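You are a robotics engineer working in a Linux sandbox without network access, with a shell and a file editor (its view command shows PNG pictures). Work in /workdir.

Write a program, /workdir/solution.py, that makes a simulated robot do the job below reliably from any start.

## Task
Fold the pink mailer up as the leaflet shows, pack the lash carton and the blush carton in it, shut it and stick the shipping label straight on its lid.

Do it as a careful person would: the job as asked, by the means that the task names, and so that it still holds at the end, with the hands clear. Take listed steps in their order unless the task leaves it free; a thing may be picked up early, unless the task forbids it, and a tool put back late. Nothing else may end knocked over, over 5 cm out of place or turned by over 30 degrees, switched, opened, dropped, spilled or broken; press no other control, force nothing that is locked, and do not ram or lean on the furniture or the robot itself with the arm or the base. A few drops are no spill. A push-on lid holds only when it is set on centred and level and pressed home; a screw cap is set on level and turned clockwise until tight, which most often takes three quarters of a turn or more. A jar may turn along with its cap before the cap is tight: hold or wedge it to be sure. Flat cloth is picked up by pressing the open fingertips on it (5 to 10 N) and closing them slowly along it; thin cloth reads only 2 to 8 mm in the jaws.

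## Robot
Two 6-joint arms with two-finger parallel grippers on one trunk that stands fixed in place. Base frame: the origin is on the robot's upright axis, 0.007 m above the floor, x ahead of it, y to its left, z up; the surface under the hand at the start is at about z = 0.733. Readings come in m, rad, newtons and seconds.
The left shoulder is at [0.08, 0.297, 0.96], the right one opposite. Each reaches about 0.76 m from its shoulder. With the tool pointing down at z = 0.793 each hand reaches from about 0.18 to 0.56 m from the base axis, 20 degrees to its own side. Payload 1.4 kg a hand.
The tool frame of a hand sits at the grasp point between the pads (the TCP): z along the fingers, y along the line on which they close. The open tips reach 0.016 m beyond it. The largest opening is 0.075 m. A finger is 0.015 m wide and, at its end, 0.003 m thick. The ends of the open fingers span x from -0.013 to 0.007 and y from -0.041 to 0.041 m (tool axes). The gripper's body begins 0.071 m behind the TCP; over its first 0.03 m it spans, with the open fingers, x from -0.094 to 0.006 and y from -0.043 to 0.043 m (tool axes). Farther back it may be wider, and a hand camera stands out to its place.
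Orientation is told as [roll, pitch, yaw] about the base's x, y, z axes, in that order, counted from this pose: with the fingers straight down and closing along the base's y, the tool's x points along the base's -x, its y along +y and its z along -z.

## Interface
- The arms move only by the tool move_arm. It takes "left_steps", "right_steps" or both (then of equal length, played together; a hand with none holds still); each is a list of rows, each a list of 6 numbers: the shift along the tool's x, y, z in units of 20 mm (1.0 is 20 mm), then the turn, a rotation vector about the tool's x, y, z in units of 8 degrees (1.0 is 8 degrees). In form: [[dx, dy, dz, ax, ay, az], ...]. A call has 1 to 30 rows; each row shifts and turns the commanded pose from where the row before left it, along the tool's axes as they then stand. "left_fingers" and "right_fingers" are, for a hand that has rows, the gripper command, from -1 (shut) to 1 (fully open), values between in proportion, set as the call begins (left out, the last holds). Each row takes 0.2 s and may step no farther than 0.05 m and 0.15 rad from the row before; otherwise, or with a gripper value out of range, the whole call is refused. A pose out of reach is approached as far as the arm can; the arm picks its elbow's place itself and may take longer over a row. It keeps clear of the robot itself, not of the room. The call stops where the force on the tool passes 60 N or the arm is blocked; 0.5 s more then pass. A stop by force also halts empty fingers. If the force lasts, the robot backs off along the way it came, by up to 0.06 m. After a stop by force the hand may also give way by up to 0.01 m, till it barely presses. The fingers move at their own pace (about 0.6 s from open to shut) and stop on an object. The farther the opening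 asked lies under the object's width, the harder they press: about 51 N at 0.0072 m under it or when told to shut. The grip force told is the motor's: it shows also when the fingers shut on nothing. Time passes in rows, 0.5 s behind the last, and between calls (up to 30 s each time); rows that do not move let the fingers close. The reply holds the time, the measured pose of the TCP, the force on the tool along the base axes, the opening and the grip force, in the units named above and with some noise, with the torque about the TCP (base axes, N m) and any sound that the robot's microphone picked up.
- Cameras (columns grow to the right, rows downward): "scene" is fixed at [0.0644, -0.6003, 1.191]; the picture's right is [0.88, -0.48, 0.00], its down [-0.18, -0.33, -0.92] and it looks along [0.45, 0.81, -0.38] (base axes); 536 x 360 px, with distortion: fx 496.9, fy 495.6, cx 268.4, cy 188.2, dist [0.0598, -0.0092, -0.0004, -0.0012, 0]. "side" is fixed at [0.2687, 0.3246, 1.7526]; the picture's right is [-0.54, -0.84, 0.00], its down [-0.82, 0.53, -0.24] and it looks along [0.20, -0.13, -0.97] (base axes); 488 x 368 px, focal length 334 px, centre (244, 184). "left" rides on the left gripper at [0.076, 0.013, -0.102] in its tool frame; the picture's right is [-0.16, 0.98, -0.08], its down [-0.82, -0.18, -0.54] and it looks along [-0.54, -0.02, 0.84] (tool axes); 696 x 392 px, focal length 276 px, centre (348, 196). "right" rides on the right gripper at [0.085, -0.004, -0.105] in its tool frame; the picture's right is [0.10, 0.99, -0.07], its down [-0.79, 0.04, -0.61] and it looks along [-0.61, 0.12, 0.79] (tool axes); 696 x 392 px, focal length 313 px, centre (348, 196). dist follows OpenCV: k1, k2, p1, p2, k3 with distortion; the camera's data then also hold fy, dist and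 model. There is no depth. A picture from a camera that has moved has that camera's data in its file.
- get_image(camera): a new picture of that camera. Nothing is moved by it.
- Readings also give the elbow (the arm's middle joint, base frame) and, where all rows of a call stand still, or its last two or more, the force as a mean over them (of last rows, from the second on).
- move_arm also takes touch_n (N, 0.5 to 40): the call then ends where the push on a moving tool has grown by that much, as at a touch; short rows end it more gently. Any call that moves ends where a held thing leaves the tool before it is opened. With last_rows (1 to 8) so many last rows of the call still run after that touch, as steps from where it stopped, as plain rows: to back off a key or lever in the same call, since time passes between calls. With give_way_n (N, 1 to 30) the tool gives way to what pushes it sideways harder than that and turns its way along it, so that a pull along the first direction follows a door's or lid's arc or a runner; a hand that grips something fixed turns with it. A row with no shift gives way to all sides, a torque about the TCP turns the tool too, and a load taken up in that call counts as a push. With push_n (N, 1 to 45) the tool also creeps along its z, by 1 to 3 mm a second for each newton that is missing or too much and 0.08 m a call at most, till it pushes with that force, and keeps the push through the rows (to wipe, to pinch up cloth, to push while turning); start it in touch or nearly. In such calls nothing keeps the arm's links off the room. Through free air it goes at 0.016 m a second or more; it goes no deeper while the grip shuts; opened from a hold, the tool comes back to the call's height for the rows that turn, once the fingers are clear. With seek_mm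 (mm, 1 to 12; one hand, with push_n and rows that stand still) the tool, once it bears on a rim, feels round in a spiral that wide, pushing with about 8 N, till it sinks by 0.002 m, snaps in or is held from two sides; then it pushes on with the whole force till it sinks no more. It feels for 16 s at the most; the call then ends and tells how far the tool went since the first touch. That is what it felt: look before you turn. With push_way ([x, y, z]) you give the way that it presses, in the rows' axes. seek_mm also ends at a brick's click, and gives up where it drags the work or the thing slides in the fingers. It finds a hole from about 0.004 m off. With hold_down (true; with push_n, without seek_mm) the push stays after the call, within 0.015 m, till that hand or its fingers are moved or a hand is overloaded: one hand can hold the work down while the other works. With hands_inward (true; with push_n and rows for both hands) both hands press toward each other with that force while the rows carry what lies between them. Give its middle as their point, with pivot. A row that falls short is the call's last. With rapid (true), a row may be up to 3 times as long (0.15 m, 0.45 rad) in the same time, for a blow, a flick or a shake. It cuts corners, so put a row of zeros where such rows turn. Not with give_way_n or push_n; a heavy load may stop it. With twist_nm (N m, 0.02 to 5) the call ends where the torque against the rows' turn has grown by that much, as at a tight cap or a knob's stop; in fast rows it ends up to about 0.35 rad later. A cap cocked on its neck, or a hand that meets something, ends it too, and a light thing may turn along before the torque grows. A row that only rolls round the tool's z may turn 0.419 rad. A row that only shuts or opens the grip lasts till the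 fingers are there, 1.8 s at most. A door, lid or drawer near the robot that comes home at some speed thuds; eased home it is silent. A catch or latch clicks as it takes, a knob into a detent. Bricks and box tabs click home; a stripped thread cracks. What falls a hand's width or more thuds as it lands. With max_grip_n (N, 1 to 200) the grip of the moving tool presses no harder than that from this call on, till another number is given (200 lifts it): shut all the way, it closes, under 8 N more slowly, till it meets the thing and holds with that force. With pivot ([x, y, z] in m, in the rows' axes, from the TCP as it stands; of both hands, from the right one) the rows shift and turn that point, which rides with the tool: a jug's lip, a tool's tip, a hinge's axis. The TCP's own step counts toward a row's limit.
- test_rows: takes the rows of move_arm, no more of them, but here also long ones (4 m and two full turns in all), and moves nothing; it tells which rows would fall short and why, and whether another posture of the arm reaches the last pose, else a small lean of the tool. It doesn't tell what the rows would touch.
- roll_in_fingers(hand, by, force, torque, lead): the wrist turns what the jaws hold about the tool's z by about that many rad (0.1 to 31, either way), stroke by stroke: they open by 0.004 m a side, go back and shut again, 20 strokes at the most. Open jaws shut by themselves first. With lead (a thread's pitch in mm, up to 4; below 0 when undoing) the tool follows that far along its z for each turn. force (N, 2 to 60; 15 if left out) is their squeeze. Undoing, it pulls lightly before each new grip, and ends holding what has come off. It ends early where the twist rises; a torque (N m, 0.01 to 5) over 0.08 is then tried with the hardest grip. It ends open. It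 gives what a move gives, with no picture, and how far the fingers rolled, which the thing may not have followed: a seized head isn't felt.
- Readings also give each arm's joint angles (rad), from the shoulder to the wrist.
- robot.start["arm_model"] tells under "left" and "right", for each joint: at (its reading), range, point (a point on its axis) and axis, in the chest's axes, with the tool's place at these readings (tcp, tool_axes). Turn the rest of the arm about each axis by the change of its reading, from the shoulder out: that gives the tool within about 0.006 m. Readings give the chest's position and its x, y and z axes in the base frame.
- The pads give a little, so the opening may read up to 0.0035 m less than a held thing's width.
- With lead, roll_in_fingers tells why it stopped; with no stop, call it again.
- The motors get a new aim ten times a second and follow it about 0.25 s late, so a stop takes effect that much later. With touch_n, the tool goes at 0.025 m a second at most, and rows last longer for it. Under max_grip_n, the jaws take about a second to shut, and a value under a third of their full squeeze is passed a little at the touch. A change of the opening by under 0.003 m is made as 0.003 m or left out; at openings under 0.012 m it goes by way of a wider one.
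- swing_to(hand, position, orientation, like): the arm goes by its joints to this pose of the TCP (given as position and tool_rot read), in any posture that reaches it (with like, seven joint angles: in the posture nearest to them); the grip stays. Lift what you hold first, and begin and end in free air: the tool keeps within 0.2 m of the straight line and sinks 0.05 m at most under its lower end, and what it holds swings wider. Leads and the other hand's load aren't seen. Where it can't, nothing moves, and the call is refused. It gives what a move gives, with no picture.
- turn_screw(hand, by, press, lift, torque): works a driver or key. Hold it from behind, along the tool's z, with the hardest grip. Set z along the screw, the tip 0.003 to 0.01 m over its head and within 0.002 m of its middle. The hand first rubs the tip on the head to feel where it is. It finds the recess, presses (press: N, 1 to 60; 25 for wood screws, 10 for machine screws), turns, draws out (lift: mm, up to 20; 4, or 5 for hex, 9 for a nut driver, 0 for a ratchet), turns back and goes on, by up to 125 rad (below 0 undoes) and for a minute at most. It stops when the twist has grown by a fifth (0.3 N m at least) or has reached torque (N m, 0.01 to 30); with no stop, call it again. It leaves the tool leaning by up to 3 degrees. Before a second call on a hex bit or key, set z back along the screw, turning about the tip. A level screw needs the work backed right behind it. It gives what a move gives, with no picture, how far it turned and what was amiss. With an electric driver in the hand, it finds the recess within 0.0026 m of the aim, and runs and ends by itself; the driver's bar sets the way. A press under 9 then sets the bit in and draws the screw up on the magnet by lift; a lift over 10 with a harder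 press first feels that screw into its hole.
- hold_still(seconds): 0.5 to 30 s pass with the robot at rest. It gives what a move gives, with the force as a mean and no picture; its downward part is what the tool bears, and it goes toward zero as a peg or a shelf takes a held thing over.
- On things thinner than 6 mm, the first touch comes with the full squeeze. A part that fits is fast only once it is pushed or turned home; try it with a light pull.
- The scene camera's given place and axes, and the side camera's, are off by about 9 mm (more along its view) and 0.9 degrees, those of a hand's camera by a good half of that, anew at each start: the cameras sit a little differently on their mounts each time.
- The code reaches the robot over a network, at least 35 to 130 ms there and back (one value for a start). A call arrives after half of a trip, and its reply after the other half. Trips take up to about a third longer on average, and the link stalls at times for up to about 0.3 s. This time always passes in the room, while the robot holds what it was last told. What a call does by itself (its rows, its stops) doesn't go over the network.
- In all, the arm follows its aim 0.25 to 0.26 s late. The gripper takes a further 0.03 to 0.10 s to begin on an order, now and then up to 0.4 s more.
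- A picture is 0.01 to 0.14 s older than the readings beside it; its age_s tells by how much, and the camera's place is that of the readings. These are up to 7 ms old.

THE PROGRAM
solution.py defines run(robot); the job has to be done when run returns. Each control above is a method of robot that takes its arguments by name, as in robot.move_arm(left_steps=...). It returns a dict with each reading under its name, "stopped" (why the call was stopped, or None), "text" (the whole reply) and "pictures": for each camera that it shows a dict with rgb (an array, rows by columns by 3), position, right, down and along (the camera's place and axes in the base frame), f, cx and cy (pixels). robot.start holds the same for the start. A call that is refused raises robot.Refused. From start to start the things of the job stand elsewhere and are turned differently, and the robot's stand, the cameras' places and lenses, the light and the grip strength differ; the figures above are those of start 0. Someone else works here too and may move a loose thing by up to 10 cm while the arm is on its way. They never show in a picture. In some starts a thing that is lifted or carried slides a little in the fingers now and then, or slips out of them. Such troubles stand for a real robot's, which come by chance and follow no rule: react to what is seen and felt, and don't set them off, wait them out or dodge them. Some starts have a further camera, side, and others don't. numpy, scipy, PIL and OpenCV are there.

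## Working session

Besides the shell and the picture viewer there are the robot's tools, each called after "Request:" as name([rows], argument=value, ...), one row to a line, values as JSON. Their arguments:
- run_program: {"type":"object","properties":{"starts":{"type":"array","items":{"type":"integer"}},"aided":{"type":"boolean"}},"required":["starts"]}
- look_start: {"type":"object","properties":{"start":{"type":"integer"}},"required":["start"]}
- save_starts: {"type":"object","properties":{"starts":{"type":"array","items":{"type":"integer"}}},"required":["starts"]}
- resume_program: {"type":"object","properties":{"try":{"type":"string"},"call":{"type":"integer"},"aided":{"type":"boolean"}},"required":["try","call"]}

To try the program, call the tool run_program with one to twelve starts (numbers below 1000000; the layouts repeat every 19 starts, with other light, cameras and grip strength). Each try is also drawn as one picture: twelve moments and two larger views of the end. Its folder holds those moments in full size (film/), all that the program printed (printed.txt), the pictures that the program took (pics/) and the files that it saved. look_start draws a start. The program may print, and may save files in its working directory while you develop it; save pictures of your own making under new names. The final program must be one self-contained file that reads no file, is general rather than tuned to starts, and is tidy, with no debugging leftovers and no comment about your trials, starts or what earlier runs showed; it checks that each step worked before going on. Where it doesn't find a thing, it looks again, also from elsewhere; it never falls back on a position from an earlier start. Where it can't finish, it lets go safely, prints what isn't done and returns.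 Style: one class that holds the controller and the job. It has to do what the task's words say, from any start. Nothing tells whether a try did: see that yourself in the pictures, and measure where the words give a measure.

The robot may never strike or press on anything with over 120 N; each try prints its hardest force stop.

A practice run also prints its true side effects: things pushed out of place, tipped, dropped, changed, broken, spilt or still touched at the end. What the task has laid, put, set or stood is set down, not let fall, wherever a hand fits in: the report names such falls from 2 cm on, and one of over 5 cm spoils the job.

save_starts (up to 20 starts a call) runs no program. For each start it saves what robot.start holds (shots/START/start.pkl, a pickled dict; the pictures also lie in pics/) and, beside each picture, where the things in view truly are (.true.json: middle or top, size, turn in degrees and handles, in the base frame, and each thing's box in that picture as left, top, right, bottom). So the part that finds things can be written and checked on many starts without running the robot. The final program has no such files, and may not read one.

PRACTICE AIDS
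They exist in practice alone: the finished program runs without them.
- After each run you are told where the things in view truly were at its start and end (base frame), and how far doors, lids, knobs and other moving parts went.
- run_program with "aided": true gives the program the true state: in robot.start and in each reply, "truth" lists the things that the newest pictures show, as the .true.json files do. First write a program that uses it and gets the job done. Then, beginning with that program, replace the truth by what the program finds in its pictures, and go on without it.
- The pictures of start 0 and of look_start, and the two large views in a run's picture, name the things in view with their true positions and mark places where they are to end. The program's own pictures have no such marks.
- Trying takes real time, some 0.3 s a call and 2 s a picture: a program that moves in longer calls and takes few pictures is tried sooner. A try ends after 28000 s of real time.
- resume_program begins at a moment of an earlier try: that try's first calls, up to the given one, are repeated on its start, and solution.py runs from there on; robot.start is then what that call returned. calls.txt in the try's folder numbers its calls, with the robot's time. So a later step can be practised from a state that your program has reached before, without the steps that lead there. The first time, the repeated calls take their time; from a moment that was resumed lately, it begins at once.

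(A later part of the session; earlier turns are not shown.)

```bash
cd /workdir && cat src/e_fold.py src/f_lid.py
```

```text
    # ---------------------------------------------------------------- path points on the mailer

    def near(self, hand, place, along, camera=(0, -1, 0), push=(0, 0, 0), pad=(0, 0, 0), on=BASE, at=None):
        """A path point in the mailer's frame, given for the left hand and mirrored for the right.

        pad leads from place to the middle of the jaws; on is a panel's frame that carries it all along.
        """
        mirror = np.diag([SIDE[hand], 1, 1])
        flip = mirror @ on[:3, :3]
        rot = aimed(flip @ along, flip @ camera)
        shift = rot[:, 1] * np.sign(rot[:, 1] @ flip @ pad) * np.linalg.norm(pad)
        return spot(self.box, mirror @ carry(on, place) + shift, rot, mirror @ push, None if at is None else mirror @ at)

    def place_of(self, hand):
        """Where a hand's fingertips are in the mailer's frame, mirrored for the right hand."""
        return carry(invert(self.box), self.tip(hand)[:3, 3]) * [SIDE[hand], 1, 1]

    def shifted(self, hand, by):
        """The path point, without a push, that lies by so much (mailer's axes, mirrored) from the hand's goal."""
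        return pose(self.box[:3, :3] @ (np.array([SIDE[hand], 1, 1]) * by)) @ self.goal[hand][0], SLACK

    def rise(self, hand, height=110):
        """Path points that take the load off a hand and raise it clear of the walls."""
        return [self.shifted(hand, (0, 0, 0)), self.shifted(hand, (0, -10, max(0, height - self.place_of(hand)[2])))]

    def stand_by(self, hand):
        return self.near(hand, (-200, -10, 150), slant(20, 25), slant(90, -120))

    def hold_down(self, hand, x, y, along, camera, force=24, height=45):
        """Presses the mailer on the table with shut fingers."""
        point = lambda z, push=0: self.near(hand, (x, y, z), along, camera, (0, 0, -push))
        rise = [self.shifted(hand, (0, 0, z)) for z in (0, max(0, height - self.place_of(hand)[2]))]
        self.move(fingers={hand: 0}, speed=200, **{hand: rise + [point(height), point(8), point(4), point(4, force)]})

    def let_go(self, hand, back=(0, 0, 100), width=None):
        """Takes the load off a hand, opens it to width and draws it back."""
        self.move(fingers=None if width is None else {hand: width},
                  **{hand: [self.shifted(hand, by) for by in ((0, 0, 0), (0, 0, 0), back)]})

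    def grip(self, hand, force=200):
        """Shuts the jaws where they are; gives the width of what they hold."""
        self.move(fingers={hand: 0}, squeeze=force, **{hand: [self.goal[hand]] * (2 if force > 50 else 4)})
        return self.opening(hand)

    # ---------------------------------------------------------------- folding the tray

    def by_edge(self, hand, crease, y, pitch=0.0):
        """Gives a function for path points on arcs about the crease of a side panel that lies flat."""
        def arc(radius, angle, lean, inward=0, lift=0, pad=0, z=0):
            c, s = np.cos(angle * DEG), np.sin(angle * DEG)
            return self.near(hand, (crease - radius * c, y, z + radius * s), slant(lean, 0) + [0, pitch, 0], pad=(pad, 0, 0),
                             push=(inward * c + lift * s, 0, lift * c - inward * s))
        return arc

    def prise(self, hand, arc, length, top=46):
        """Bends a flat side panel up by its cut edge, so that it stays ajar; tells whether the finger held on."""
        self.move(fingers={hand: 0}, speed=200, **{hand: [arc(length + 8, 0, 3, z=z) for z in (60, 8)]})
        path = [arc(length + 8, 0, 3, 0, -4)] * 2 + [arc(length + 4, 0, 3, 3, -4), arc(length, 0, 3, 6, -4), arc(length, 0, 3, 5.5, -1)]
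        path += [arc(length, a, 3 - 0.4 * a, 5.5, 1.6 * min(1, a / 13)) for a in np.array([0, 0.1, 0.25, 0.5, 0.75, 1]) * top]
        self.move(speed=100, **{hand: path})
        held = np.linalg.norm(self.tip(hand)[:3, 3] - path[-1][0][:3, 3]) < 14
        status(self, f"V {held}", hand)
        self.move(fingers={hand: 0}, **{hand: [arc(length + 2, top - 6, -10), arc(length + 20, top - 16, 5)]})
        return held

    def pinch(self, hand, arc, length, depth=26):
        """Gets a finger under a panel that is ajar and pinches it."""
        self.move(fingers={hand: 30}, **{hand: [arc(length + 20, 16, 35, pad=15), arc(length + 12, 0, 48, pad=15, z=10)]})
        status(self, "before", hand)
        self.move(speed=60, **{hand: [arc(length - 10, 0, 48, 1, 0, 15, z=9)]})
        status(self, "in", hand)
        self.move(speed=80, **{hand: [arc(length - 14, 28, 48, 2, 1, 15), arc(length - depth, 42, 48, 1, 1, 15)]})
        status(self, "under", hand)
        self.move(fingers={hand: 0}, squeeze=200, speed=40, **{hand: [arc(length - depth, 42, 48)]})
        status(self, "grip", hand)
        return self.opening(hand) > 1

    def on_front_wall(self, hand, angle, push=(0, 0, 0), back=0, lift=0, x=-45, lean=30, draw=1 / 3):
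        """The path point at which a hand has the front wall between its jaws."""
        along = slant(90, 90 - lean)
        return self.near(hand, (x, -82.5, CARD / 2) - back * along, along, (-1, 0, 0), push,
                         on=pose((0, -lift * draw, lift)) @ folded({"front": angle})["front"])

    def on_lid(self, hand, angle, push=(0, 0, 0), depth=17, lift=0, tilt=0, dip=28, rake=0, gap=0, wall=None, at=None):
        """The path point at which a hand has the lid's wing between its jaws, the floor tilted about its front edge."""
        wall = angle if wall is None else wall
        frame = pose((0, -56.5 - lift / 3, lift), turn(0, tilt * DEG)) @ pose((0, 56.5, 0))
        frame = frame @ folded({"back": wall - tilt, "lid": angle - wall})["lid"]
        along = turn(1, rake * DEG) @ slant(90, -dip)
        return self.near(hand, (-96, 184, CARD / 2) + depth * along, along, (0, -1, 0), push, (0, 0, gap / 2), frame, at)

    def raise_front_wall(self):
        """Pulls the front wall up by its left ear and takes it over with the right hand."""
        self.hold_down("right", 0, 26, slant(32, 2), slant(90, -192), 25); status(self, "hold", "right")
        for _ in range(4):
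            if self.prise("left", self.by_edge("left", -95, -82), 52):
                if self.pinch("left", self.by_edge("left", -95, -90, 0.45), 52):
                    break
        else:
            raise RuntimeError("no ear")
        place = self.place_of("left")

        def on_ear(angle, push, back=0):
            along = unit(slant(48, 0) + [0, 0.45, 0])
            return self.near("left", place - back * along, along, push=push, on=folded({"front": angle})["front"])

        self.move(left=[on_ear(15, (0, 0.5, 2)), on_ear(32, (0, 1, 1.5)), on_ear(52, (0, 1, 1)), on_ear(52, (0, 0, -3))]); status(self, 50, "left")
        self.move(fingers={"right": 34}, speed=200, right=self.rise("right", 80) + [self.on_front_wall("right", 56, back=66)]); status(self, "over", "left")
        self.move(speed=100, right=[self.on_front_wall("right", 50, back=55), self.on_front_wall("right", 50)]); snap(self, "f")
        self.grip("right"); status(self, "pinch", "right")
        self.move(fingers={"left": 26}, left=[on_ear(50, (0, 0, 0), back) for back in (0, 0, 0, 50)]); status(self, "off", "left")

    def raise_back_wall(self):
        """Swings the blank up by its lid, which creases the front wall; then takes the lid and creases the back wall."""
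        lid = lambda *a, **k: self.on_lid("left", *a, **k)
        wall = lambda *a, **k: self.on_front_wall("right", *a, **k)
        low = lambda x, y, z: self.near("left", (x, y, z), slant(53, 12), pad=(0, 0, 36))
        self.move(fingers={"left": 72}, speed=200, right=[wall(angle, lift=z) for angle, z in ((45, 0), (42, 60), (48, 150))],
                  left=[self.shifted("left", (-20, 0, 40)), low(-200, 120, 70), low(-195, 105, 7)]); status(self, "by", "left"); snap(self, "b")
        self.move(speed=100, left=[low(-96, 116, 7)]); status(self, "in", "left"); snap(self, "b")
        stages = ((55, 110, -6, 0, 1.0, -18, 27, 66), (66, 70, 8, 15, 1.2, -14, 27, 24), (78, 30, 28, 35, 1.4, -4, 27, 6), (80, 15, 50, 58, 1.4, 12, 22, 6),
                  (70, 15, 68, 76, 1.4, 22, 15, 6), (62, 15, 80, 90, 1.6, 30, 11, 6))
        pulls = [stage[4] * slant(180 + stage[3], 90) for stage in stages]
        for (front, lift, tilt, angle, _, dip, rake, gap), pull in zip(stages, pulls):
            self.move(fingers={"left": gap + 3}, left=[lid(angle, pull, 0, lift, tilt, dip, rake, gap)], right=[wall(front, -pull, lift=lift)]); status(self, "swung", "left", "right"); angle==58 and snap(self, "b",.8,(0,20,110))
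        self.grip("left"); status(self, "lid", "left", "right")
        self.note(self.robot.hold_still(seconds=7)); status(self, "held", "left")
        depth = self.place_of("left")[0] + 96 + self.place_of("right")[0] + 45
        wing = lambda angle, pull, press, lift=0, tilt=0: lid(angle, (0, -pull, -press), depth, lift, tilt, 30, 11)
        self.move(left=[wing(90, 3, 1, 15, 78), wing(90, 3, 2, 15, 62)], right=[wall(66, (0, 3, 1), lift=15), wall(86, (0, 3, 2), lift=15)]); status(self, "crease", "left", "right")
        self.move(left=[wing(90, 3, 4, 12, 45), wing(90, 3, 4, 8, 22), wing(88, 2, 4)],
                  right=[wall(angle, (0, pull, up), lift=z) for angle, pull, up, z in ((80, 3, 4, 12), (80, 3, 3, 8), (84, 1.5, -1, 0))]); status(self, "down", "left", "right"); snap(self, "l")
        self.move(left=[wing(84, 0.5, 7)], right=[wall(84)])
        self.move(fingers={"right": 30}, right=[wall(84, back=back) for back in (0, 0, 60)] + [self.stand_by("right")]); status(self, "off", "right")
        self.move(left=[wing(100, 1, 8), wing(115, 1, 7), wing(132, 0.5, 6)]); status(self, "over", "left"); snap(self, "f")
        self.note(self.robot.hold_still(seconds=5))
        self.move(left=[wing(120, 0, 3), wing(100, 0, 2), wing(80, 0, 1)]); status(self, "back", "left")

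    def on_lid_corner(self, hand, wall, lid=0, press=0, pull=0, back=0):
        along = slant(90, -45)
        return self.near(hand, (-74, 194, CARD / 2) - back * along, along, (0, -1, 0), (0, -pull, -press),
                         on=folded({"back": wall, "lid": lid})["lid"], at=(-25, 56, 120))

    def hold_lid(self, hand):
        self.move(fingers={hand: 30}, **{hand: [self.shifted(hand, (0, 0, 0))] * 2})
        relocate(self)
        self.move(**{hand: [self.on_lid_corner(hand, self.angles["back"], self.angles["lid"], back=back) for back in (30, 0)]}); status(self, "deep", hand)
        self.grip(hand)
        self.move(**{hand: [self.on_lid_corner(hand, 84, press=1)]})

    def bear_down(self, hand, point):
        """Sets the mailer down lightly, so that it comes to rest unstrained, and then presses it on the table."""
        self.move(**{hand: [(point[0], point[1] / 8)] * 3 + [point]}); status(self, "hold", hand)

    def carry_box(self, hand, target):
        up = self.shifted(hand, (0, 0, 50))
        self.move(**{hand: [up, (target @ invert(self.box) @ up[0], SLACK)]})
        self.box = target

    def fold_ear(self, hand, wall):
        way, name = 1 if wall == "back" else -1, f"left {wall} ear"
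        keys = ((self.angles[wall], 46, -10, -72), (88, 49, 50, -42), (88, 48, 84, -97), (85, 51, 87, -87)) if way > 0 else (
            (self.angles[wall], 32, 35, -150), (92, 32, 28, -135), (88, 32, 15, -125), (80, 32, 5, -120))

        def point(angle, pull=0, gap=4, up=0, radius=39):
            tilt, lean, heading, camera = (np.interp(angle, (0, 55, 95, 140), values) for values in zip(*keys))
            frame = folded({wall: tilt, name: angle})[name]
            return self.near(hand, carry(frame, (-95 - radius, way * (76 + 7 * way), -gap)) + [0, 0, up], slant(lean, heading), slant(90, camera), frame[:3, :3] @ [pull / 4, 0, pull])
        start = min(40, self.angles[f"{hand} {wall} ear"])
        self.move(fingers={hand: 0}, speed=200, **{hand: [point(0, 0, 5, 60, 90), point(min(0, start), 0, 19 + 5 * way, 6, 72), point(start, 0, 19 + 5 * way, 4)]}); status(self, "at", hand)
        self.move(speed=100, **{hand: [point(a, 2.5) for a in (15, 35, 55, 75, 95)]}); status(self, 90, hand)
        self.move(speed=100, **{hand: [point(120, 2.5)] + [point(150, 2.5)] * 3}); status(self, 140, hand); snap(self, "t")
        self.move(**{hand: [point(125, 1), point(100, up=8), point(75, up=14), point(60, gap=14, up=16)]}); status(self, "off", hand)
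        self.let_go(hand, (-70, 0, 30))

    def on_strip(self, hand, outer, ridge, radius, lean, pull=0, gap=0, z=-3, pitch=0.55):
        frame = folded({"left outer": outer, "left top": ridge / 2, "left inner": ridge / 2})["left inner"]
        return self.near(hand, carry(frame, (-168 - radius, -12, z)), slant(lean, 0) + [0, pitch, 0], push=frame[:3, :3] @ [0, 0, pull], pad=(-gap / 2, 0, 0))

    def crease_front_wall(self, hand):
        """Presses the front wall hard over the floor, so that it springs back no farther than upright."""
        def point(angle, push=0, gap=4):
            place = carry(folded({"front": angle})["front"], (-45, -108, -gap))
            return self.near(hand, place, slant(25, 20), (-1, -0.3, 0), push * slant(min(90, 190 - 1.1 * angle), 90))
        self.move(fingers={hand: 0}, speed=200, **{hand: [self.near(hand, (-45, -95, 110), slant(25, 20), (-1, -0.3, 0)), point(75, gap=16)]})
        self.move(speed=80, **{hand: [point(90, 2, 0), point(110, 4, 0), point(130, 6, 0), point(142, 10, 0)]}); status(self, 10, hand)
        self.move(speed=80, **{hand: [point(146, 18, 0)]}); status(self, 18, hand)
        self.move(speed=80, **{hand: [point(150, 26, 0)]}); status(self, 26, hand); snap(self, "r")
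        self.note(self.robot.hold_still(seconds=6)); status(self, "held", hand)
        self.move(speed=80, **{hand: [point(140, 5, 0), point(120, 2), point(100), point(80, gap=12)]}); status(self, "off", hand)
        self.let_go(hand, (-40, -10, 60))

    def right_front_wall(self, hand):
        """Pushes the front wall upright."""
        point = lambda y, z, push=0: self.near(hand, (-70, y, z), slant(35, 60), slant(90, -150), (0, push, 0))
        self.move(speed=200, **{hand: [point(-100, 90), point(-95, 50)]})
        self.move(speed=80, **{hand: [point(-60, 50, 2), point(-56, 50, 3), point(-56, 50, 3), point(-80, 50), point(-95, 90)]}); status(self, "upright", hand)

    def roll_side(self, hand):
        point = lambda *a: self.on_strip(hand, *a)
        other = OTHER[hand]
        hold, up = self.goal[other], self.shifted(other, (0, 0, 55))
        under = lambda x, z: self.near(hand, (x, 0, z), slant(50, 0) + [0, 0.4, 0])
        self.move(fingers={hand: 0}, speed=200, **{hand: [under(-250, 90), under(-255, 9)], other: [up]}); status(self, "lifted", other); snap(self, "F")
        self.move(**{hand: [under(-208, 9)]}); status(self, "at", hand)
        self.bear_down(other, hold); relocate(self)
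        self.move(**{hand: [point(15, 4, 38, 52, 1.2), point(30, 4, 35, 48, 1.5)]}); status(self, "down", hand, other); snap(self, "f")
        self.move(**{hand: [point(a, 4, 35, 60 - a / 2.2, 1.5) for a in (40, 55, 70, 90)]}); status(self, "up", hand); snap(self, "f")
        self.move(fingers={hand: 64}, **{hand: [point(90, 12, 37, 18, 1.8, g) for g in (10, 37, 64)]}); status(self, "open", hand)
        self.move(**{hand: [point(90, a, 42, 18, 4, 64) for a in (30, 55)]}); status(self, 55, hand)
        self.move(fingers={hand: 58}, **{hand: [point(90, a, 38, 8, 4, 58) for a in (80, 105)]}); status(self, 105, hand); snap(self, "f")
        astride = lambda z, gap, press=0, y=-12, pitch=0.55: self.near(hand, (-100 + gap / 2, y, z), (0, pitch, -1), push=(0, 0, -press))
        for gap, z, press in ((48, 39, 5), (38, 26, 5), (29, 17, 1)):
            self.move(fingers={hand: gap}, squeeze=200, **{hand: [astride(z, gap, press, 12 - gap / 2, 0.8 - gap / 200)]}); status(self, gap, hand)
        self.move(fingers={hand: 0}, squeeze=16, **{hand: [astride(20, 10, -1, 2, 0.7)] * 3}); status(self, "soft", hand)
        self.move(fingers={hand: 0}, squeeze=7, **{hand: [astride(14, 10, press, 2, 0.7) for press in (14, 14, 14, 0)]}); status(self, "pressed", hand)

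    def leave_side(self, hand):
        self.move(fingers={hand: 40}, **{hand: [self.shifted(hand, by) for by in ((0, 0, 0), (0, 0, 0), (0, -20, 90))]}); status(self, "off", hand)

    def press_ridge(self, hand):
        """Presses the tabs of a rolled side home."""
        point = lambda z, press=0: self.near(hand, (-89, -8, z), (0.08, 0.45, -1), (-1, 0, 0), (0, 0, -press))
        self.move(fingers={hand: 0}, speed=200, **{hand: [self.aside(hand), point(90), point(74)]})
        for press in (6, 15, 25):
            self.move(**{hand: [point(66, press)] * 2}); status(self, press, hand)
        self.move(speed=200, **{hand: [point(68), point(100), self.aside(hand)]}); status(self, "off")

    # ---------------------------------------------------------------- the lid

    def aside(self, hand):
        """A path point beside the tray from which the hand can go in clear of the open lid."""
        return self.near(hand, (-180, -50, 120), slant(40, 0), (-1, -0.4, 0))

    def hold_front_wall(self, hand):
        point = lambda lift=12, press=0: self.on_front_wall(hand, 90, (0, 0, -press), lift=lift, x=-47, lean=40, draw=0)
        self.move(fingers={hand: 30}, speed=200, **{hand: [self.aside(hand), point(70), point()]})
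        self.grip(hand)
        self.move(**{hand: [point(press=12.5)]}); status(self, "hold", hand)

    def leave_front_wall(self, hand):
        self.let_go(hand, (0, 0, 60), 30)
        self.move(speed=200, **{hand: [self.aside(hand)]})

    def fold_wing(self, hand):
        """Pushes a wing round with one finger and squeezes it on the lid, so that it springs back to square."""
        def point(angle, push=0, gap=3, radius=41, width=66):
            frame = folded({"back": 90, "lid": self.angles["lid"] + 2.5 * push * np.cos(angle * DEG), "left wing": angle})["left wing"]
            return self.near(hand, carry(frame, (-87.2 - radius, 168 + angle / 12, -gap)), slant(42, 0), (1, 0, 0), frame[:3, :3] @ [-push * max(0, 0.4 - angle / 200), 0, push], (0, width / 2, 0))
        turned = self.near(hand, (-190, 20, 130), slant(45, 0))
        self.move(fingers={hand: 66}, speed=200, **{hand: [self.aside(hand), turned, point(0, 0, 22, 85), point(0, 0, 20)]}); status(self, "at", hand); snap(self, "t")
        self.move(speed=100, **{hand: [point(a, 4) for a in (15, 40, 65, 90)]}); status(self, 90, hand); snap(self, "t")
        self.move(speed=100, **{hand: [point(a, 3) for a in (115, 135)]}); status(self, 135, hand); snap(self, "t f")
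        self.move(fingers={hand: 0}, squeeze=200, **{hand: [point(a, 0, 2, 38, w) for a, w in ((135, 50), (145, 26), (170, 10), (170, 10))]}); status(self, 170, hand); snap(self, "t")
        self.move(fingers={hand: 66}, **{hand: [point(170, 0, 2, 38, 10), point(150, 0, 2, 34, 36), point(120, 0, 2, 34, 66), point(80, 0, 40, 34, 66), turned, self.aside(hand)]}); status(self, "off", hand)

    def fold_tuck(self, hand):
        def point(angle, lid, back=0):
            along = slant(90, -65)
            return self.near(hand, (-55, 258, CARD / 2) - back * along, along, (-1, 0, 0), on=folded({"back": 90, "lid": lid, "tuck": angle})["tuck"])
        lid = self.angles["lid"]
        self.move(fingers={hand: 36}, speed=200, **{hand: [self.near(hand, (-170, 10, 220), slant(35, 10), (-1, 0, 0)), self.near(hand, (-115, 56 - 2.7 * lid, 215), slant(30, 0), (-1, 0, 0)), point(0, lid)]}); status(self, "at", hand)
        self.grip(hand)
        self.move(**{hand: [point(a, -5) for a in (20, 45, 70, 92)]}); status(self, 90, hand)
        self.move(**{hand: [point(70, -3), point(45, 0)]}); status(self, 45, hand)
        self.move(fingers={hand: 36}, **{hand: [point(45, 0, back) for back in (0, 0, 50)]}); status(self, "off", hand)
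        self.angles.update(lid=0, tuck=44)

    def shut_lid(self, hand):
        """Takes the corner of lid and tuck between the jaws, swings it in behind the front wall and presses the lid home."""
        def point(panel, radius, lid, tuck, pitch, width, press, gap=0, push=0):
            place = carry(folded({"back": 90, "lid": lid, "tuck": tuck})[panel], (-20, 229.2 + radius, -gap))
            return self.near(hand, place, slant(pitch, 90) + [0.42, 0, 0], (-1, 0, 0), (0, push, -press), (0, np.sign(radius) * width / 2, 0))
        on_tuck = lambda lid, tuck, pitch, press, push=0, gap=0: point("tuck", 46, lid, tuck, pitch, 66, press, gap, push)
        on_lid = lambda lid, pitch, width, press, gap=0: point("lid", -34, lid, 0, pitch, width, press, gap)
        other, lid, tuck = OTHER[hand], self.angles["lid"], self.angles["tuck"]
        behind = lambda x=-55, y=64.5, z=40, push=0: self.near(other, (x, y, z), slant(42, 0), push=(0, -push, 0))
        self.move(fingers={other: 0}, speed=200, **{other: [behind(-150, 75, 80), behind(y=75), behind()]})
        self.settle(other); status(self, "behind", other)
        self.move(fingers={hand: 66}, **{hand: [point("tuck", 75, lid, tuck, 25, 66, 0, 20), on_tuck(lid, tuck, 20, 0, gap=12)]}); self.settle(hand); status(self, "over", hand)
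        self.move(speed=80, **{hand: [on_tuck(6, 55, 15, 2), on_tuck(8, 72, 10, 4, 0.5), on_tuck(6, 88, 5, 6, 2.2)], other: [behind(), behind(), behind(push=0.8)]}); status(self, 88, hand)
        self.move(speed=80, **{hand: [on_tuck(5, 100, -3, 6.5, 3), on_tuck(5, 112, -8, 6.5, 3)], other: [behind(push=1.2)]}); status(self, "bent", hand); snap(self, "L", 1.2, (0, 0, 120))
        self.move(fingers={hand: 44}, squeeze=200, **{hand: [on_lid(10, -10, 44, 3)] * 2, other: [behind()]}); status(self, "grip", hand); snap(self, "L", 1.2, (0, 0, 120))
        self.move(speed=80, **{hand: [on_lid(a, a - 20, 44, 5) for a in (20, 35, 50)]}); status(self, 50, hand); snap(self, "L", 1.2, (0, 0, 120))
        self.move(speed=80, **{hand: [on_lid(a, a - 20, 44, 5) for a in (60, 68)]}); status(self, 68, hand); snap(self, "L", 1.2, (0, 0, 120))
        self.move(fingers={hand: 48}, **{hand: [on_lid(70, 12, 48, 4.5)]}); status(self, 70, hand); snap(self, "L", 1.2, (0, 0, 120))
        self.move(fingers={hand: 70}, **{hand: [on_lid(72, 0, 70, 4.5)]}); status(self, 72, hand); snap(self, "L", 1.2, (0, 0, 120))
        self.move(speed=60, **{hand: [on_lid(91, 10, 70, 8)]}); status(self, "shut", hand)
        self.note(self.robot.hold_still(seconds=7)); status(self, "held", hand)
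        self.move(**{hand: [on_lid(91, 10, 70, 0, gap) for gap in (0, 70)]}); status(self, "off", hand)
```

```bash
cd /workdir && cat dev/devlib.py dev/e10.py dev/chain.py; for f in b.sh build.sh f.sh g.sh l.sh last.sh m.sh; do echo "== $f"; cat $f; done; cat t28.py; ls
```

```text
# ======================= development only =======================
import pickle, time, os, sys, traceback
np.set_printoptions(precision=1,suppress=True,linewidth=220)
_f=None; _p=print
def dprint(*a,**k):
    global _f
    if not os.path.basename(os.getcwd())[:3].isdigit(): return _p(*a,**k)
    if _f is None: _f=open('out.txt','w')
    _p(*a,**k,file=_f,flush=True)
class Rec:
    def __init__(s,robot):
        s.rep=None; s.opt={}; s.r=robot; s.start=robot.start; s.Refused=robot.Refused; s.log=[('start',{},robot.start,None)]; s.job=None; s.n=0; s.T={}; s.upd(robot.start)
    def upd(s,r):
        s.fresh={t['name']:t for t in r.get('truth') or []}; s.T.update(s.fresh)
    def __getattr__(s,name):
        def f(**k):
            r=getattr(s.r,name)(**k); s.n+=1; s.upd(r); q=dict(r); q['n']=s.n
            if q.get('pictures') and not s.rep: q['pictures']={c:{**p,'rgb':cv2.imencode('.png',p['rgb'])[1]} for c,p in q['pictures'].items()}
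            s.log.append((name,k,q,pickle.dumps({a:getattr(s.job,a,None) for a in('aim','goal','box','angles')}) if s.job else None))
            e=[l for l in r['text'].split('\n') if l and not l.startswith(('left_','right_','chest','time','taken')) and 'joints allow' not in l]
            if e and name!='test_rows': dprint('   !',s.n,r.get('time'),e)
            return r
        return f
    def save(s): pickle.dump(s.log,open('log.pkl','wb'))
TRUE_NAME={k:'pink mailer '+{'front':'front wall','back':'back wall','tuck':'tuck flap'}.get(k,k).replace('outer','outer wall').replace('inner','inner wall').replace('top','wall top').replace('wing','lid wing') for k in PANELS if k!='floor'}
def true_angles(T): return {k:T[n]['now'] for k,n in TRUE_NAME.items() if n in T}
BENT={}
def bent(j,h,g):
    a=np.linalg.norm(to_rotvec(g[:3,:3]))/DEG
    if a>2: BENT[h[0]]=max(BENT.get(h[0],0),round(a))
def snap(j,*a,**k):
    if j.robot.rep: j.robot.rep.snap(*a,**k)
def short(n): return ''.join(w[0] for w in n.split()[2:])
def true_box(T):
    m=T['pink mailer']; y=m['yaw']*DEG
    for n in('outer wall',):
        a,b=T.get('pink mailer right '+n),T.get('pink mailer left '+n)
        if a and b and 'pivot' in a: d=np.array(a['pivot'])-b['pivot']; y=np.arctan2(d[1],d[0])
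    return level_pose(*(np.array(m['centre'])*1e3-[0,0,1.35]),y)
def status(j,tag='',*hands):
    R=j.robot; s=f'[{R.n} {j.reading["time"]}] {tag}'
    for h in hands: s+=f' {h[0]}{carry(invert(j.box),j.tip(h)[:3,3]).round()} F{(j.box[:3,:3].T@j.force(h)).round()} w{j.opening(h):.1f}'
    if 'pink mailer' in R.fresh and j.box is not None:
        d=invert(j.box)@getattr(j,'gauge',BASE)@true_box(R.fresh); s+=f' box{d[:3,3].round()} {yaw_of(d)/DEG:.0f}'+(f' tilt{R.fresh["pink mailer"]["tilt"]}' if R.fresh["pink mailer"]["tilt"] else '')
    s+=' '+' '.join(f"{short(n)}={t['now']:.0f}" for n,t in sorted(R.fresh.items()) if 'now' in t and abs(t['now'])>2.5)
    if BENT: s+=f' BENT{BENT}'; BENT.clear()
    if R.rep: s+=' | '+' '.join(f'{k}:{f:.0f}'.replace(' ','_') for k,f in R.rep.touch.items() if f>.3); R.rep.touch={}
    dprint(s.replace('.  ',' ').replace('. ',' ').replace('.]',']').replace('  ',' '))
def keep(j,tag):
    d={k:v for k,v in j.__dict__.items() if k not in('robot',)}; d['reading']={k:v for k,v in d['reading'].items() if k!='pictures'}
    if j.robot.rep: return j.robot.opt.get('nokeep') or pickle.dump((j.robot.rep.state(),d),open(f'/workdir/st/{tag}.pkl','wb'))
    pickle.dump((j.robot.n,tag,d),open(f'state_{j.robot.n}_{tag}.pkl','wb')); dprint('== state',j.robot.n,tag)
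def make_job(robot):
    """fresh job, or the kept state that matches a resumed moment"""
    import glob
    R=Rec(robot)
    if robot.start.get('time',1)==0: j=MailerJob(R); R.job=j; return j,None
    st=robot.start; late=st['text'].startswith('taken')
    if late: st=robot.hold_still(seconds=.5)
    for f in sorted(glob.glob('/workdir/runs/*/state_*.pkl'),reverse=True):
        n,tag,d=pickle.load(open(f,'rb')); r=d['reading']
        if abs(r['time']-st['time'])<.25+3*late and all(np.abs(np.array(r[k])-st[k]).max()<.003 for k in('left_position','right_position')):
            j=MailerJob.__new__(MailerJob); j.__dict__.update(d); upgrade(j); j.robot=R; j.reading=st; R.job=j; R.n=n; dprint('resumed',f); return j,tag
    raise Exception('no state '+str({k:v for k,v in st.items() if k in ('time','left_position','right_position')}))
def rpy(r,p,y): return Rotation.from_euler('xyz',[r,p,y],degrees=True).as_matrix()@DOWN
def run(robot):
    j,tag=make_job(robot)
    try: experiment(j,tag)
    except Exception: dprint(' <'.join(f'{f.name}:{f.lineno}' for f in traceback.extract_tb(sys.exc_info()[2])[:0:-1]),repr(sys.exc_info()[1])[:150])
    finally: j.robot.save()
def replay(run):
    """job (from the run's or its parent's kept state) and its views"""
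    import glob
    L=pickle.load(open(run+'/log.pkl','rb')); fs=sorted(glob.glob(run+'/state_*.pkl'),key=lambda f:int(f.split('state_')[1].split('_')[0]))
    first=open(run+'/out.txt').readline()
    if first.startswith('resumed'): fs=[first.split()[1]]
    j=MailerJob.__new__(MailerJob); j.__dict__.update(pickle.load(open(fs[0],'rb'))[2]); V=[]; T={}
    for name,k,r,st in L:
        if 'left_position' in r: j.reading=r
        if st: j.__dict__.update(pickle.loads(st))
        fresh={t['name']:t for t in r.get('truth') or []}; T={**T,**fresh}
        if name=='get_image':
            c=k['camera']; v=dict(r['pictures'][c],name=c,n=r['n'],T=T,fresh=fresh,reading=j.reading,box=j.box,angles=getattr(j,'angles',None)); v['rgb']=cv2.imdecode(v['rgb'],1)
            if c in SIDE: v.update(joints=j.read_joints(c),eye=j.tool(c)@j.mount[c])
            else: v['eye']=j.fixed_eye[c]
            V.append(v)
    return j,V,L
def dirn(lean,az): return np.array([np.sin(lean*DEG)*np.cos(az*DEG),np.sin(lean*DEG)*np.sin(az*DEG),-np.cos(lean*DEG)])
def upgrade(j):
    if not hasattr(j,'load'): j.load={h:SLACK for h in SIDE}; j.goal={h:(g[0],SLACK) for h,g in j.goal.items()}
def relocate(j):
    j.look('side'); status(j,'seen'); j.box=j.gauge@true_box(j.robot.fresh); j.box[2,3]=j.table; j.angles={'lid':0,'tuck':0,**true_angles(j.robot.T),**getattr(j,'angles',{}),**true_angles(j.robot.fresh)}
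def teleport(j,x,y,d):
    for h in SIDE: j.let_go(h,(-40,0,80))
    j.box=level_pose(x,y,j.table,(d-90)*DEG); r=j.robot.rep; q=r.d.qpos; q[0]=2
    j.move(speed=300,**{h:[j.hover(h,330,220,180,yaw=-20)] for h in SIDE})
    q[:3]=x/1e3,y/1e3,r.z; q[3:7]=np.cos((d-90)*DEG/2),0,0,np.sin((d-90)*DEG/2); j.note(j.robot.hold_still(seconds=.5)); r.touch={}
def steps(j):
    def front():
        j.move(speed=250,**{h:[j.stand_by(h)] for h in SIDE}); j.look('left'); j.raise_front_wall()
    yield 'front',front
    yield 'back',j.raise_back_wall
    yield 'poseR',lambda:(j.hold_lid('left'),j.carry_box('left',level_pose(420,170,j.table,-92*DEG)),j.bear_down('left',j.on_lid_corner('left',84,2,12.5)))
    yield 'crease',lambda:j.crease_front_wall('right')
    yield 'rears',lambda:(j.fold_ear('right','back'),j.fold_ear('right','front'),j.right_front_wall('right'))
    yield 'rside',lambda:(j.bear_down('left',j.on_lid_corner('left',86,3,12.5,1.5)),j.roll_side('right'))
    def swap():
        j.grip('right')
        j.move(fingers={'left':30},left=[j.shifted('left',(0,0,0))]*2+[j.shifted('left',(-90,0,30)),j.near('left',(-260,-30,170),slant(25,20),slant(90,-110))]); status(j,'free','right')
        j.carry_box('right',level_pose(420,0,j.table,-88*DEG)); j.bear_down('right',j.near('right',(-95,2,10),(0,0.7,-1),push=(0,0,-12.5)))
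    yield 'swap',swap
    yield 'lears',lambda:(j.fold_ear('left','back'),j.fold_ear('left','front'))
    yield 'lside',lambda:j.roll_side('left')
    yield 'tray',lambda:(j.leave_side('left'),j.leave_side('right'),j.move(**{h:[j.stand_by(h)] for h in SIDE}))
    yield 'ridges',lambda:[j.press_ridge(h) for h in SIDE]
    yield 'wing1',lambda:(j.hold_front_wall('right'),j.fold_wing('left'),j.leave_front_wall('right'))
    yield 'wing2',lambda:(j.hold_front_wall('left'),j.fold_wing('right'))
    yield 'tuck',lambda:(j.fold_tuck('right'),j.leave_front_wall('left'))
    yield 'shut',lambda:j.shut_lid('right')
def make_tray(j):
    j.move(speed=250,**{h:[j.stand_by(h)] for h in SIDE}); r=j.robot.rep
    for i,k in enumerate(r.names):
        if k not in('lid','tuck') and 'wing' not in k: r.d.qpos[r.q[i]]=np.pi/2; r.relax[i]=9
    r.play(.3); j.note(j.robot.hold_still(seconds=.5)); relocate(j); keep(j,'tray')
def experiment(j,tag):
    if tag is None:
        j.calibrate(); j.gauge=j.box@invert(true_box(j.robot.T)); keep(j,'cal'); tag='cal'
    if j.robot.opt.get('tray'): make_tray(j); tag='tray'
    todo=list(steps(j)); names=[t for t,_ in todo]
    for t,f in todo[names.index(tag)+1 if tag in names else 0:][:int(j.robot.opt.get('k',K))]:
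        f(); t in ('front',) or relocate(j); keep(j,t)
== b.sh
#!/bin/bash
# b.sh K : dev build that runs K steps
cd /workdir; K=$1 ./build.sh dev/e10.py dev/chain.py
== build.sh
#!/bin/bash
# build.sh exp.py : dev build ; build.sh : final
cd /workdir
if [ -n "$1" ]; then cat src/[a-y]_*.py dev/devlib.py $@ > solution.py; echo "K=${K:-99}" >> solution.py; cat src/[a-y]_*.py dev/devlib.py > lib.py; else cat src/*.py > solution.py; fi
python3 -m py_compile solution.py
== f.sh
#!/bin/bash
# terse view of a log: only lines whose tag matches $1, contacts only if not tip/pad/fing
grep -E "\] ($1) |Error|!|took" | sed -E 's/[LR]\.(tip|pad|fing)>(left|right|front|back|lid|floor)[a-z_]*:[0-9]+ ?//g; s/ [lr][bf]e=(8[5-9]|9[0-4])//g; s/ (r|l)(iw|ow|wt)=(8[7-9]|9[0-3])//g' | cut -c1-200
== g.sh
#!/bin/bash
# terse filter for tray-stage logs
grep -v "\] seen" | sed -E 's/ bw=[89]. fw=[89].//; s/ [lr][bf]e=(8[5-9]|9[0-4])//g; s/ (r|l)(iw|ow|wt)=(8[7-9]|9[0-3])//g; s/[LR]\.(tip|pad)>(left|right|front|back|lid|floor|tuck)[a-z_]*:[0-9]+ ?//g' | cut -c1-190
== l.sh
#!/bin/bash
# terse log of the last real run; $1 = optional tag filter
cd /workdir; ./last.sh | grep -v "\] seen" | grep -E "\] (${1:-.*}) |Error|!|==|##|UTC" | sed -E 's/ [lr](lw|fe|be)=-?[0-9]\b//g; s/ [lr][bf]e=(8[6-9]|9[0-4])//g' | cut -c1-170
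== last.sh
#!/bin/bash
cd /workdir; n=$(ls runs | tail -1 | cut -d_ -f1); for d in runs/${n}_*; do echo "## $d"; cat $d/out.txt; done; date
== m.sh
#!/bin/bash
cd /workdir; ./build.sh dev/e10.py dev/chain.py && python3 rep.py "$@" | sed 's/[LR].tip>floor:[12].//; s/box. *-*0 -*0 -*0. -*0//' | cut -c1-230
from opt import *
import rep
def on_label(F,dip,rake,side,back=0,up=0,x=0):
    along=turn(0,-dip*DEG)@slant(90,90+rake); across=turn(0,-dip*DEG)@slant(90,rake)
    return spot(F,np.array([x,-29.5-back,up]),aimed(along,side*across))
def marg(h,T):
    q,m=arm_joints(h,T@pose(-TIP)); F=arm_frames(h,q); b=arm_balls(F)
    return min(m/DEG*2,body_gap(F)*.6,30)
for n in range(19):
    t=rep.layout(n)['shipping label']; F=level_pose(*np.array(t['centre'])*1e3,t['yaw']*DEG); L=level_pose(445,0,F[2,3]-9,-90*DEG); out=[]
    for dip in (8,15,25,35,45,55):
        best=max((min(marg('right',on_label(F,dip,r,s,b)[0]) for b in(0,25)).__round__(),r,s) if 0 else (round(min([marg('right',on_label(G,dip,r,s,b)[0]) for b in(0,25) for G in (F,L)])-abs(r)/20),r,s) for r in range(-40,41,10) for s in(-1,1))
        out.append(best)
    print(n,t['centre'][:2],t['yaw']+90,out)
__pycache__
b.sh
build.sh
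des.py
dev
dry.py
f.sh
feas.py
g.sh
geo.py
kin_t.py
l.sh
last.sh
lib.py
m.sh
mont.py
opt.py
pics
rep.py
runs
shots
solution.py
src
st
start0
t1.py
t10.py
t11.py
t12.py
t13.py
t14.py
t15.py
t16.py
t17.py
t18.py
t19.py
t2.py
t20.py
t21.py
t22.py
t23.py
t24.py
t25.py
t26.py
t27.py
t28.py
t3.py
t4.py
t5.py
t6.py
t7.py
t8.py
t9.py
tab.py
v
```

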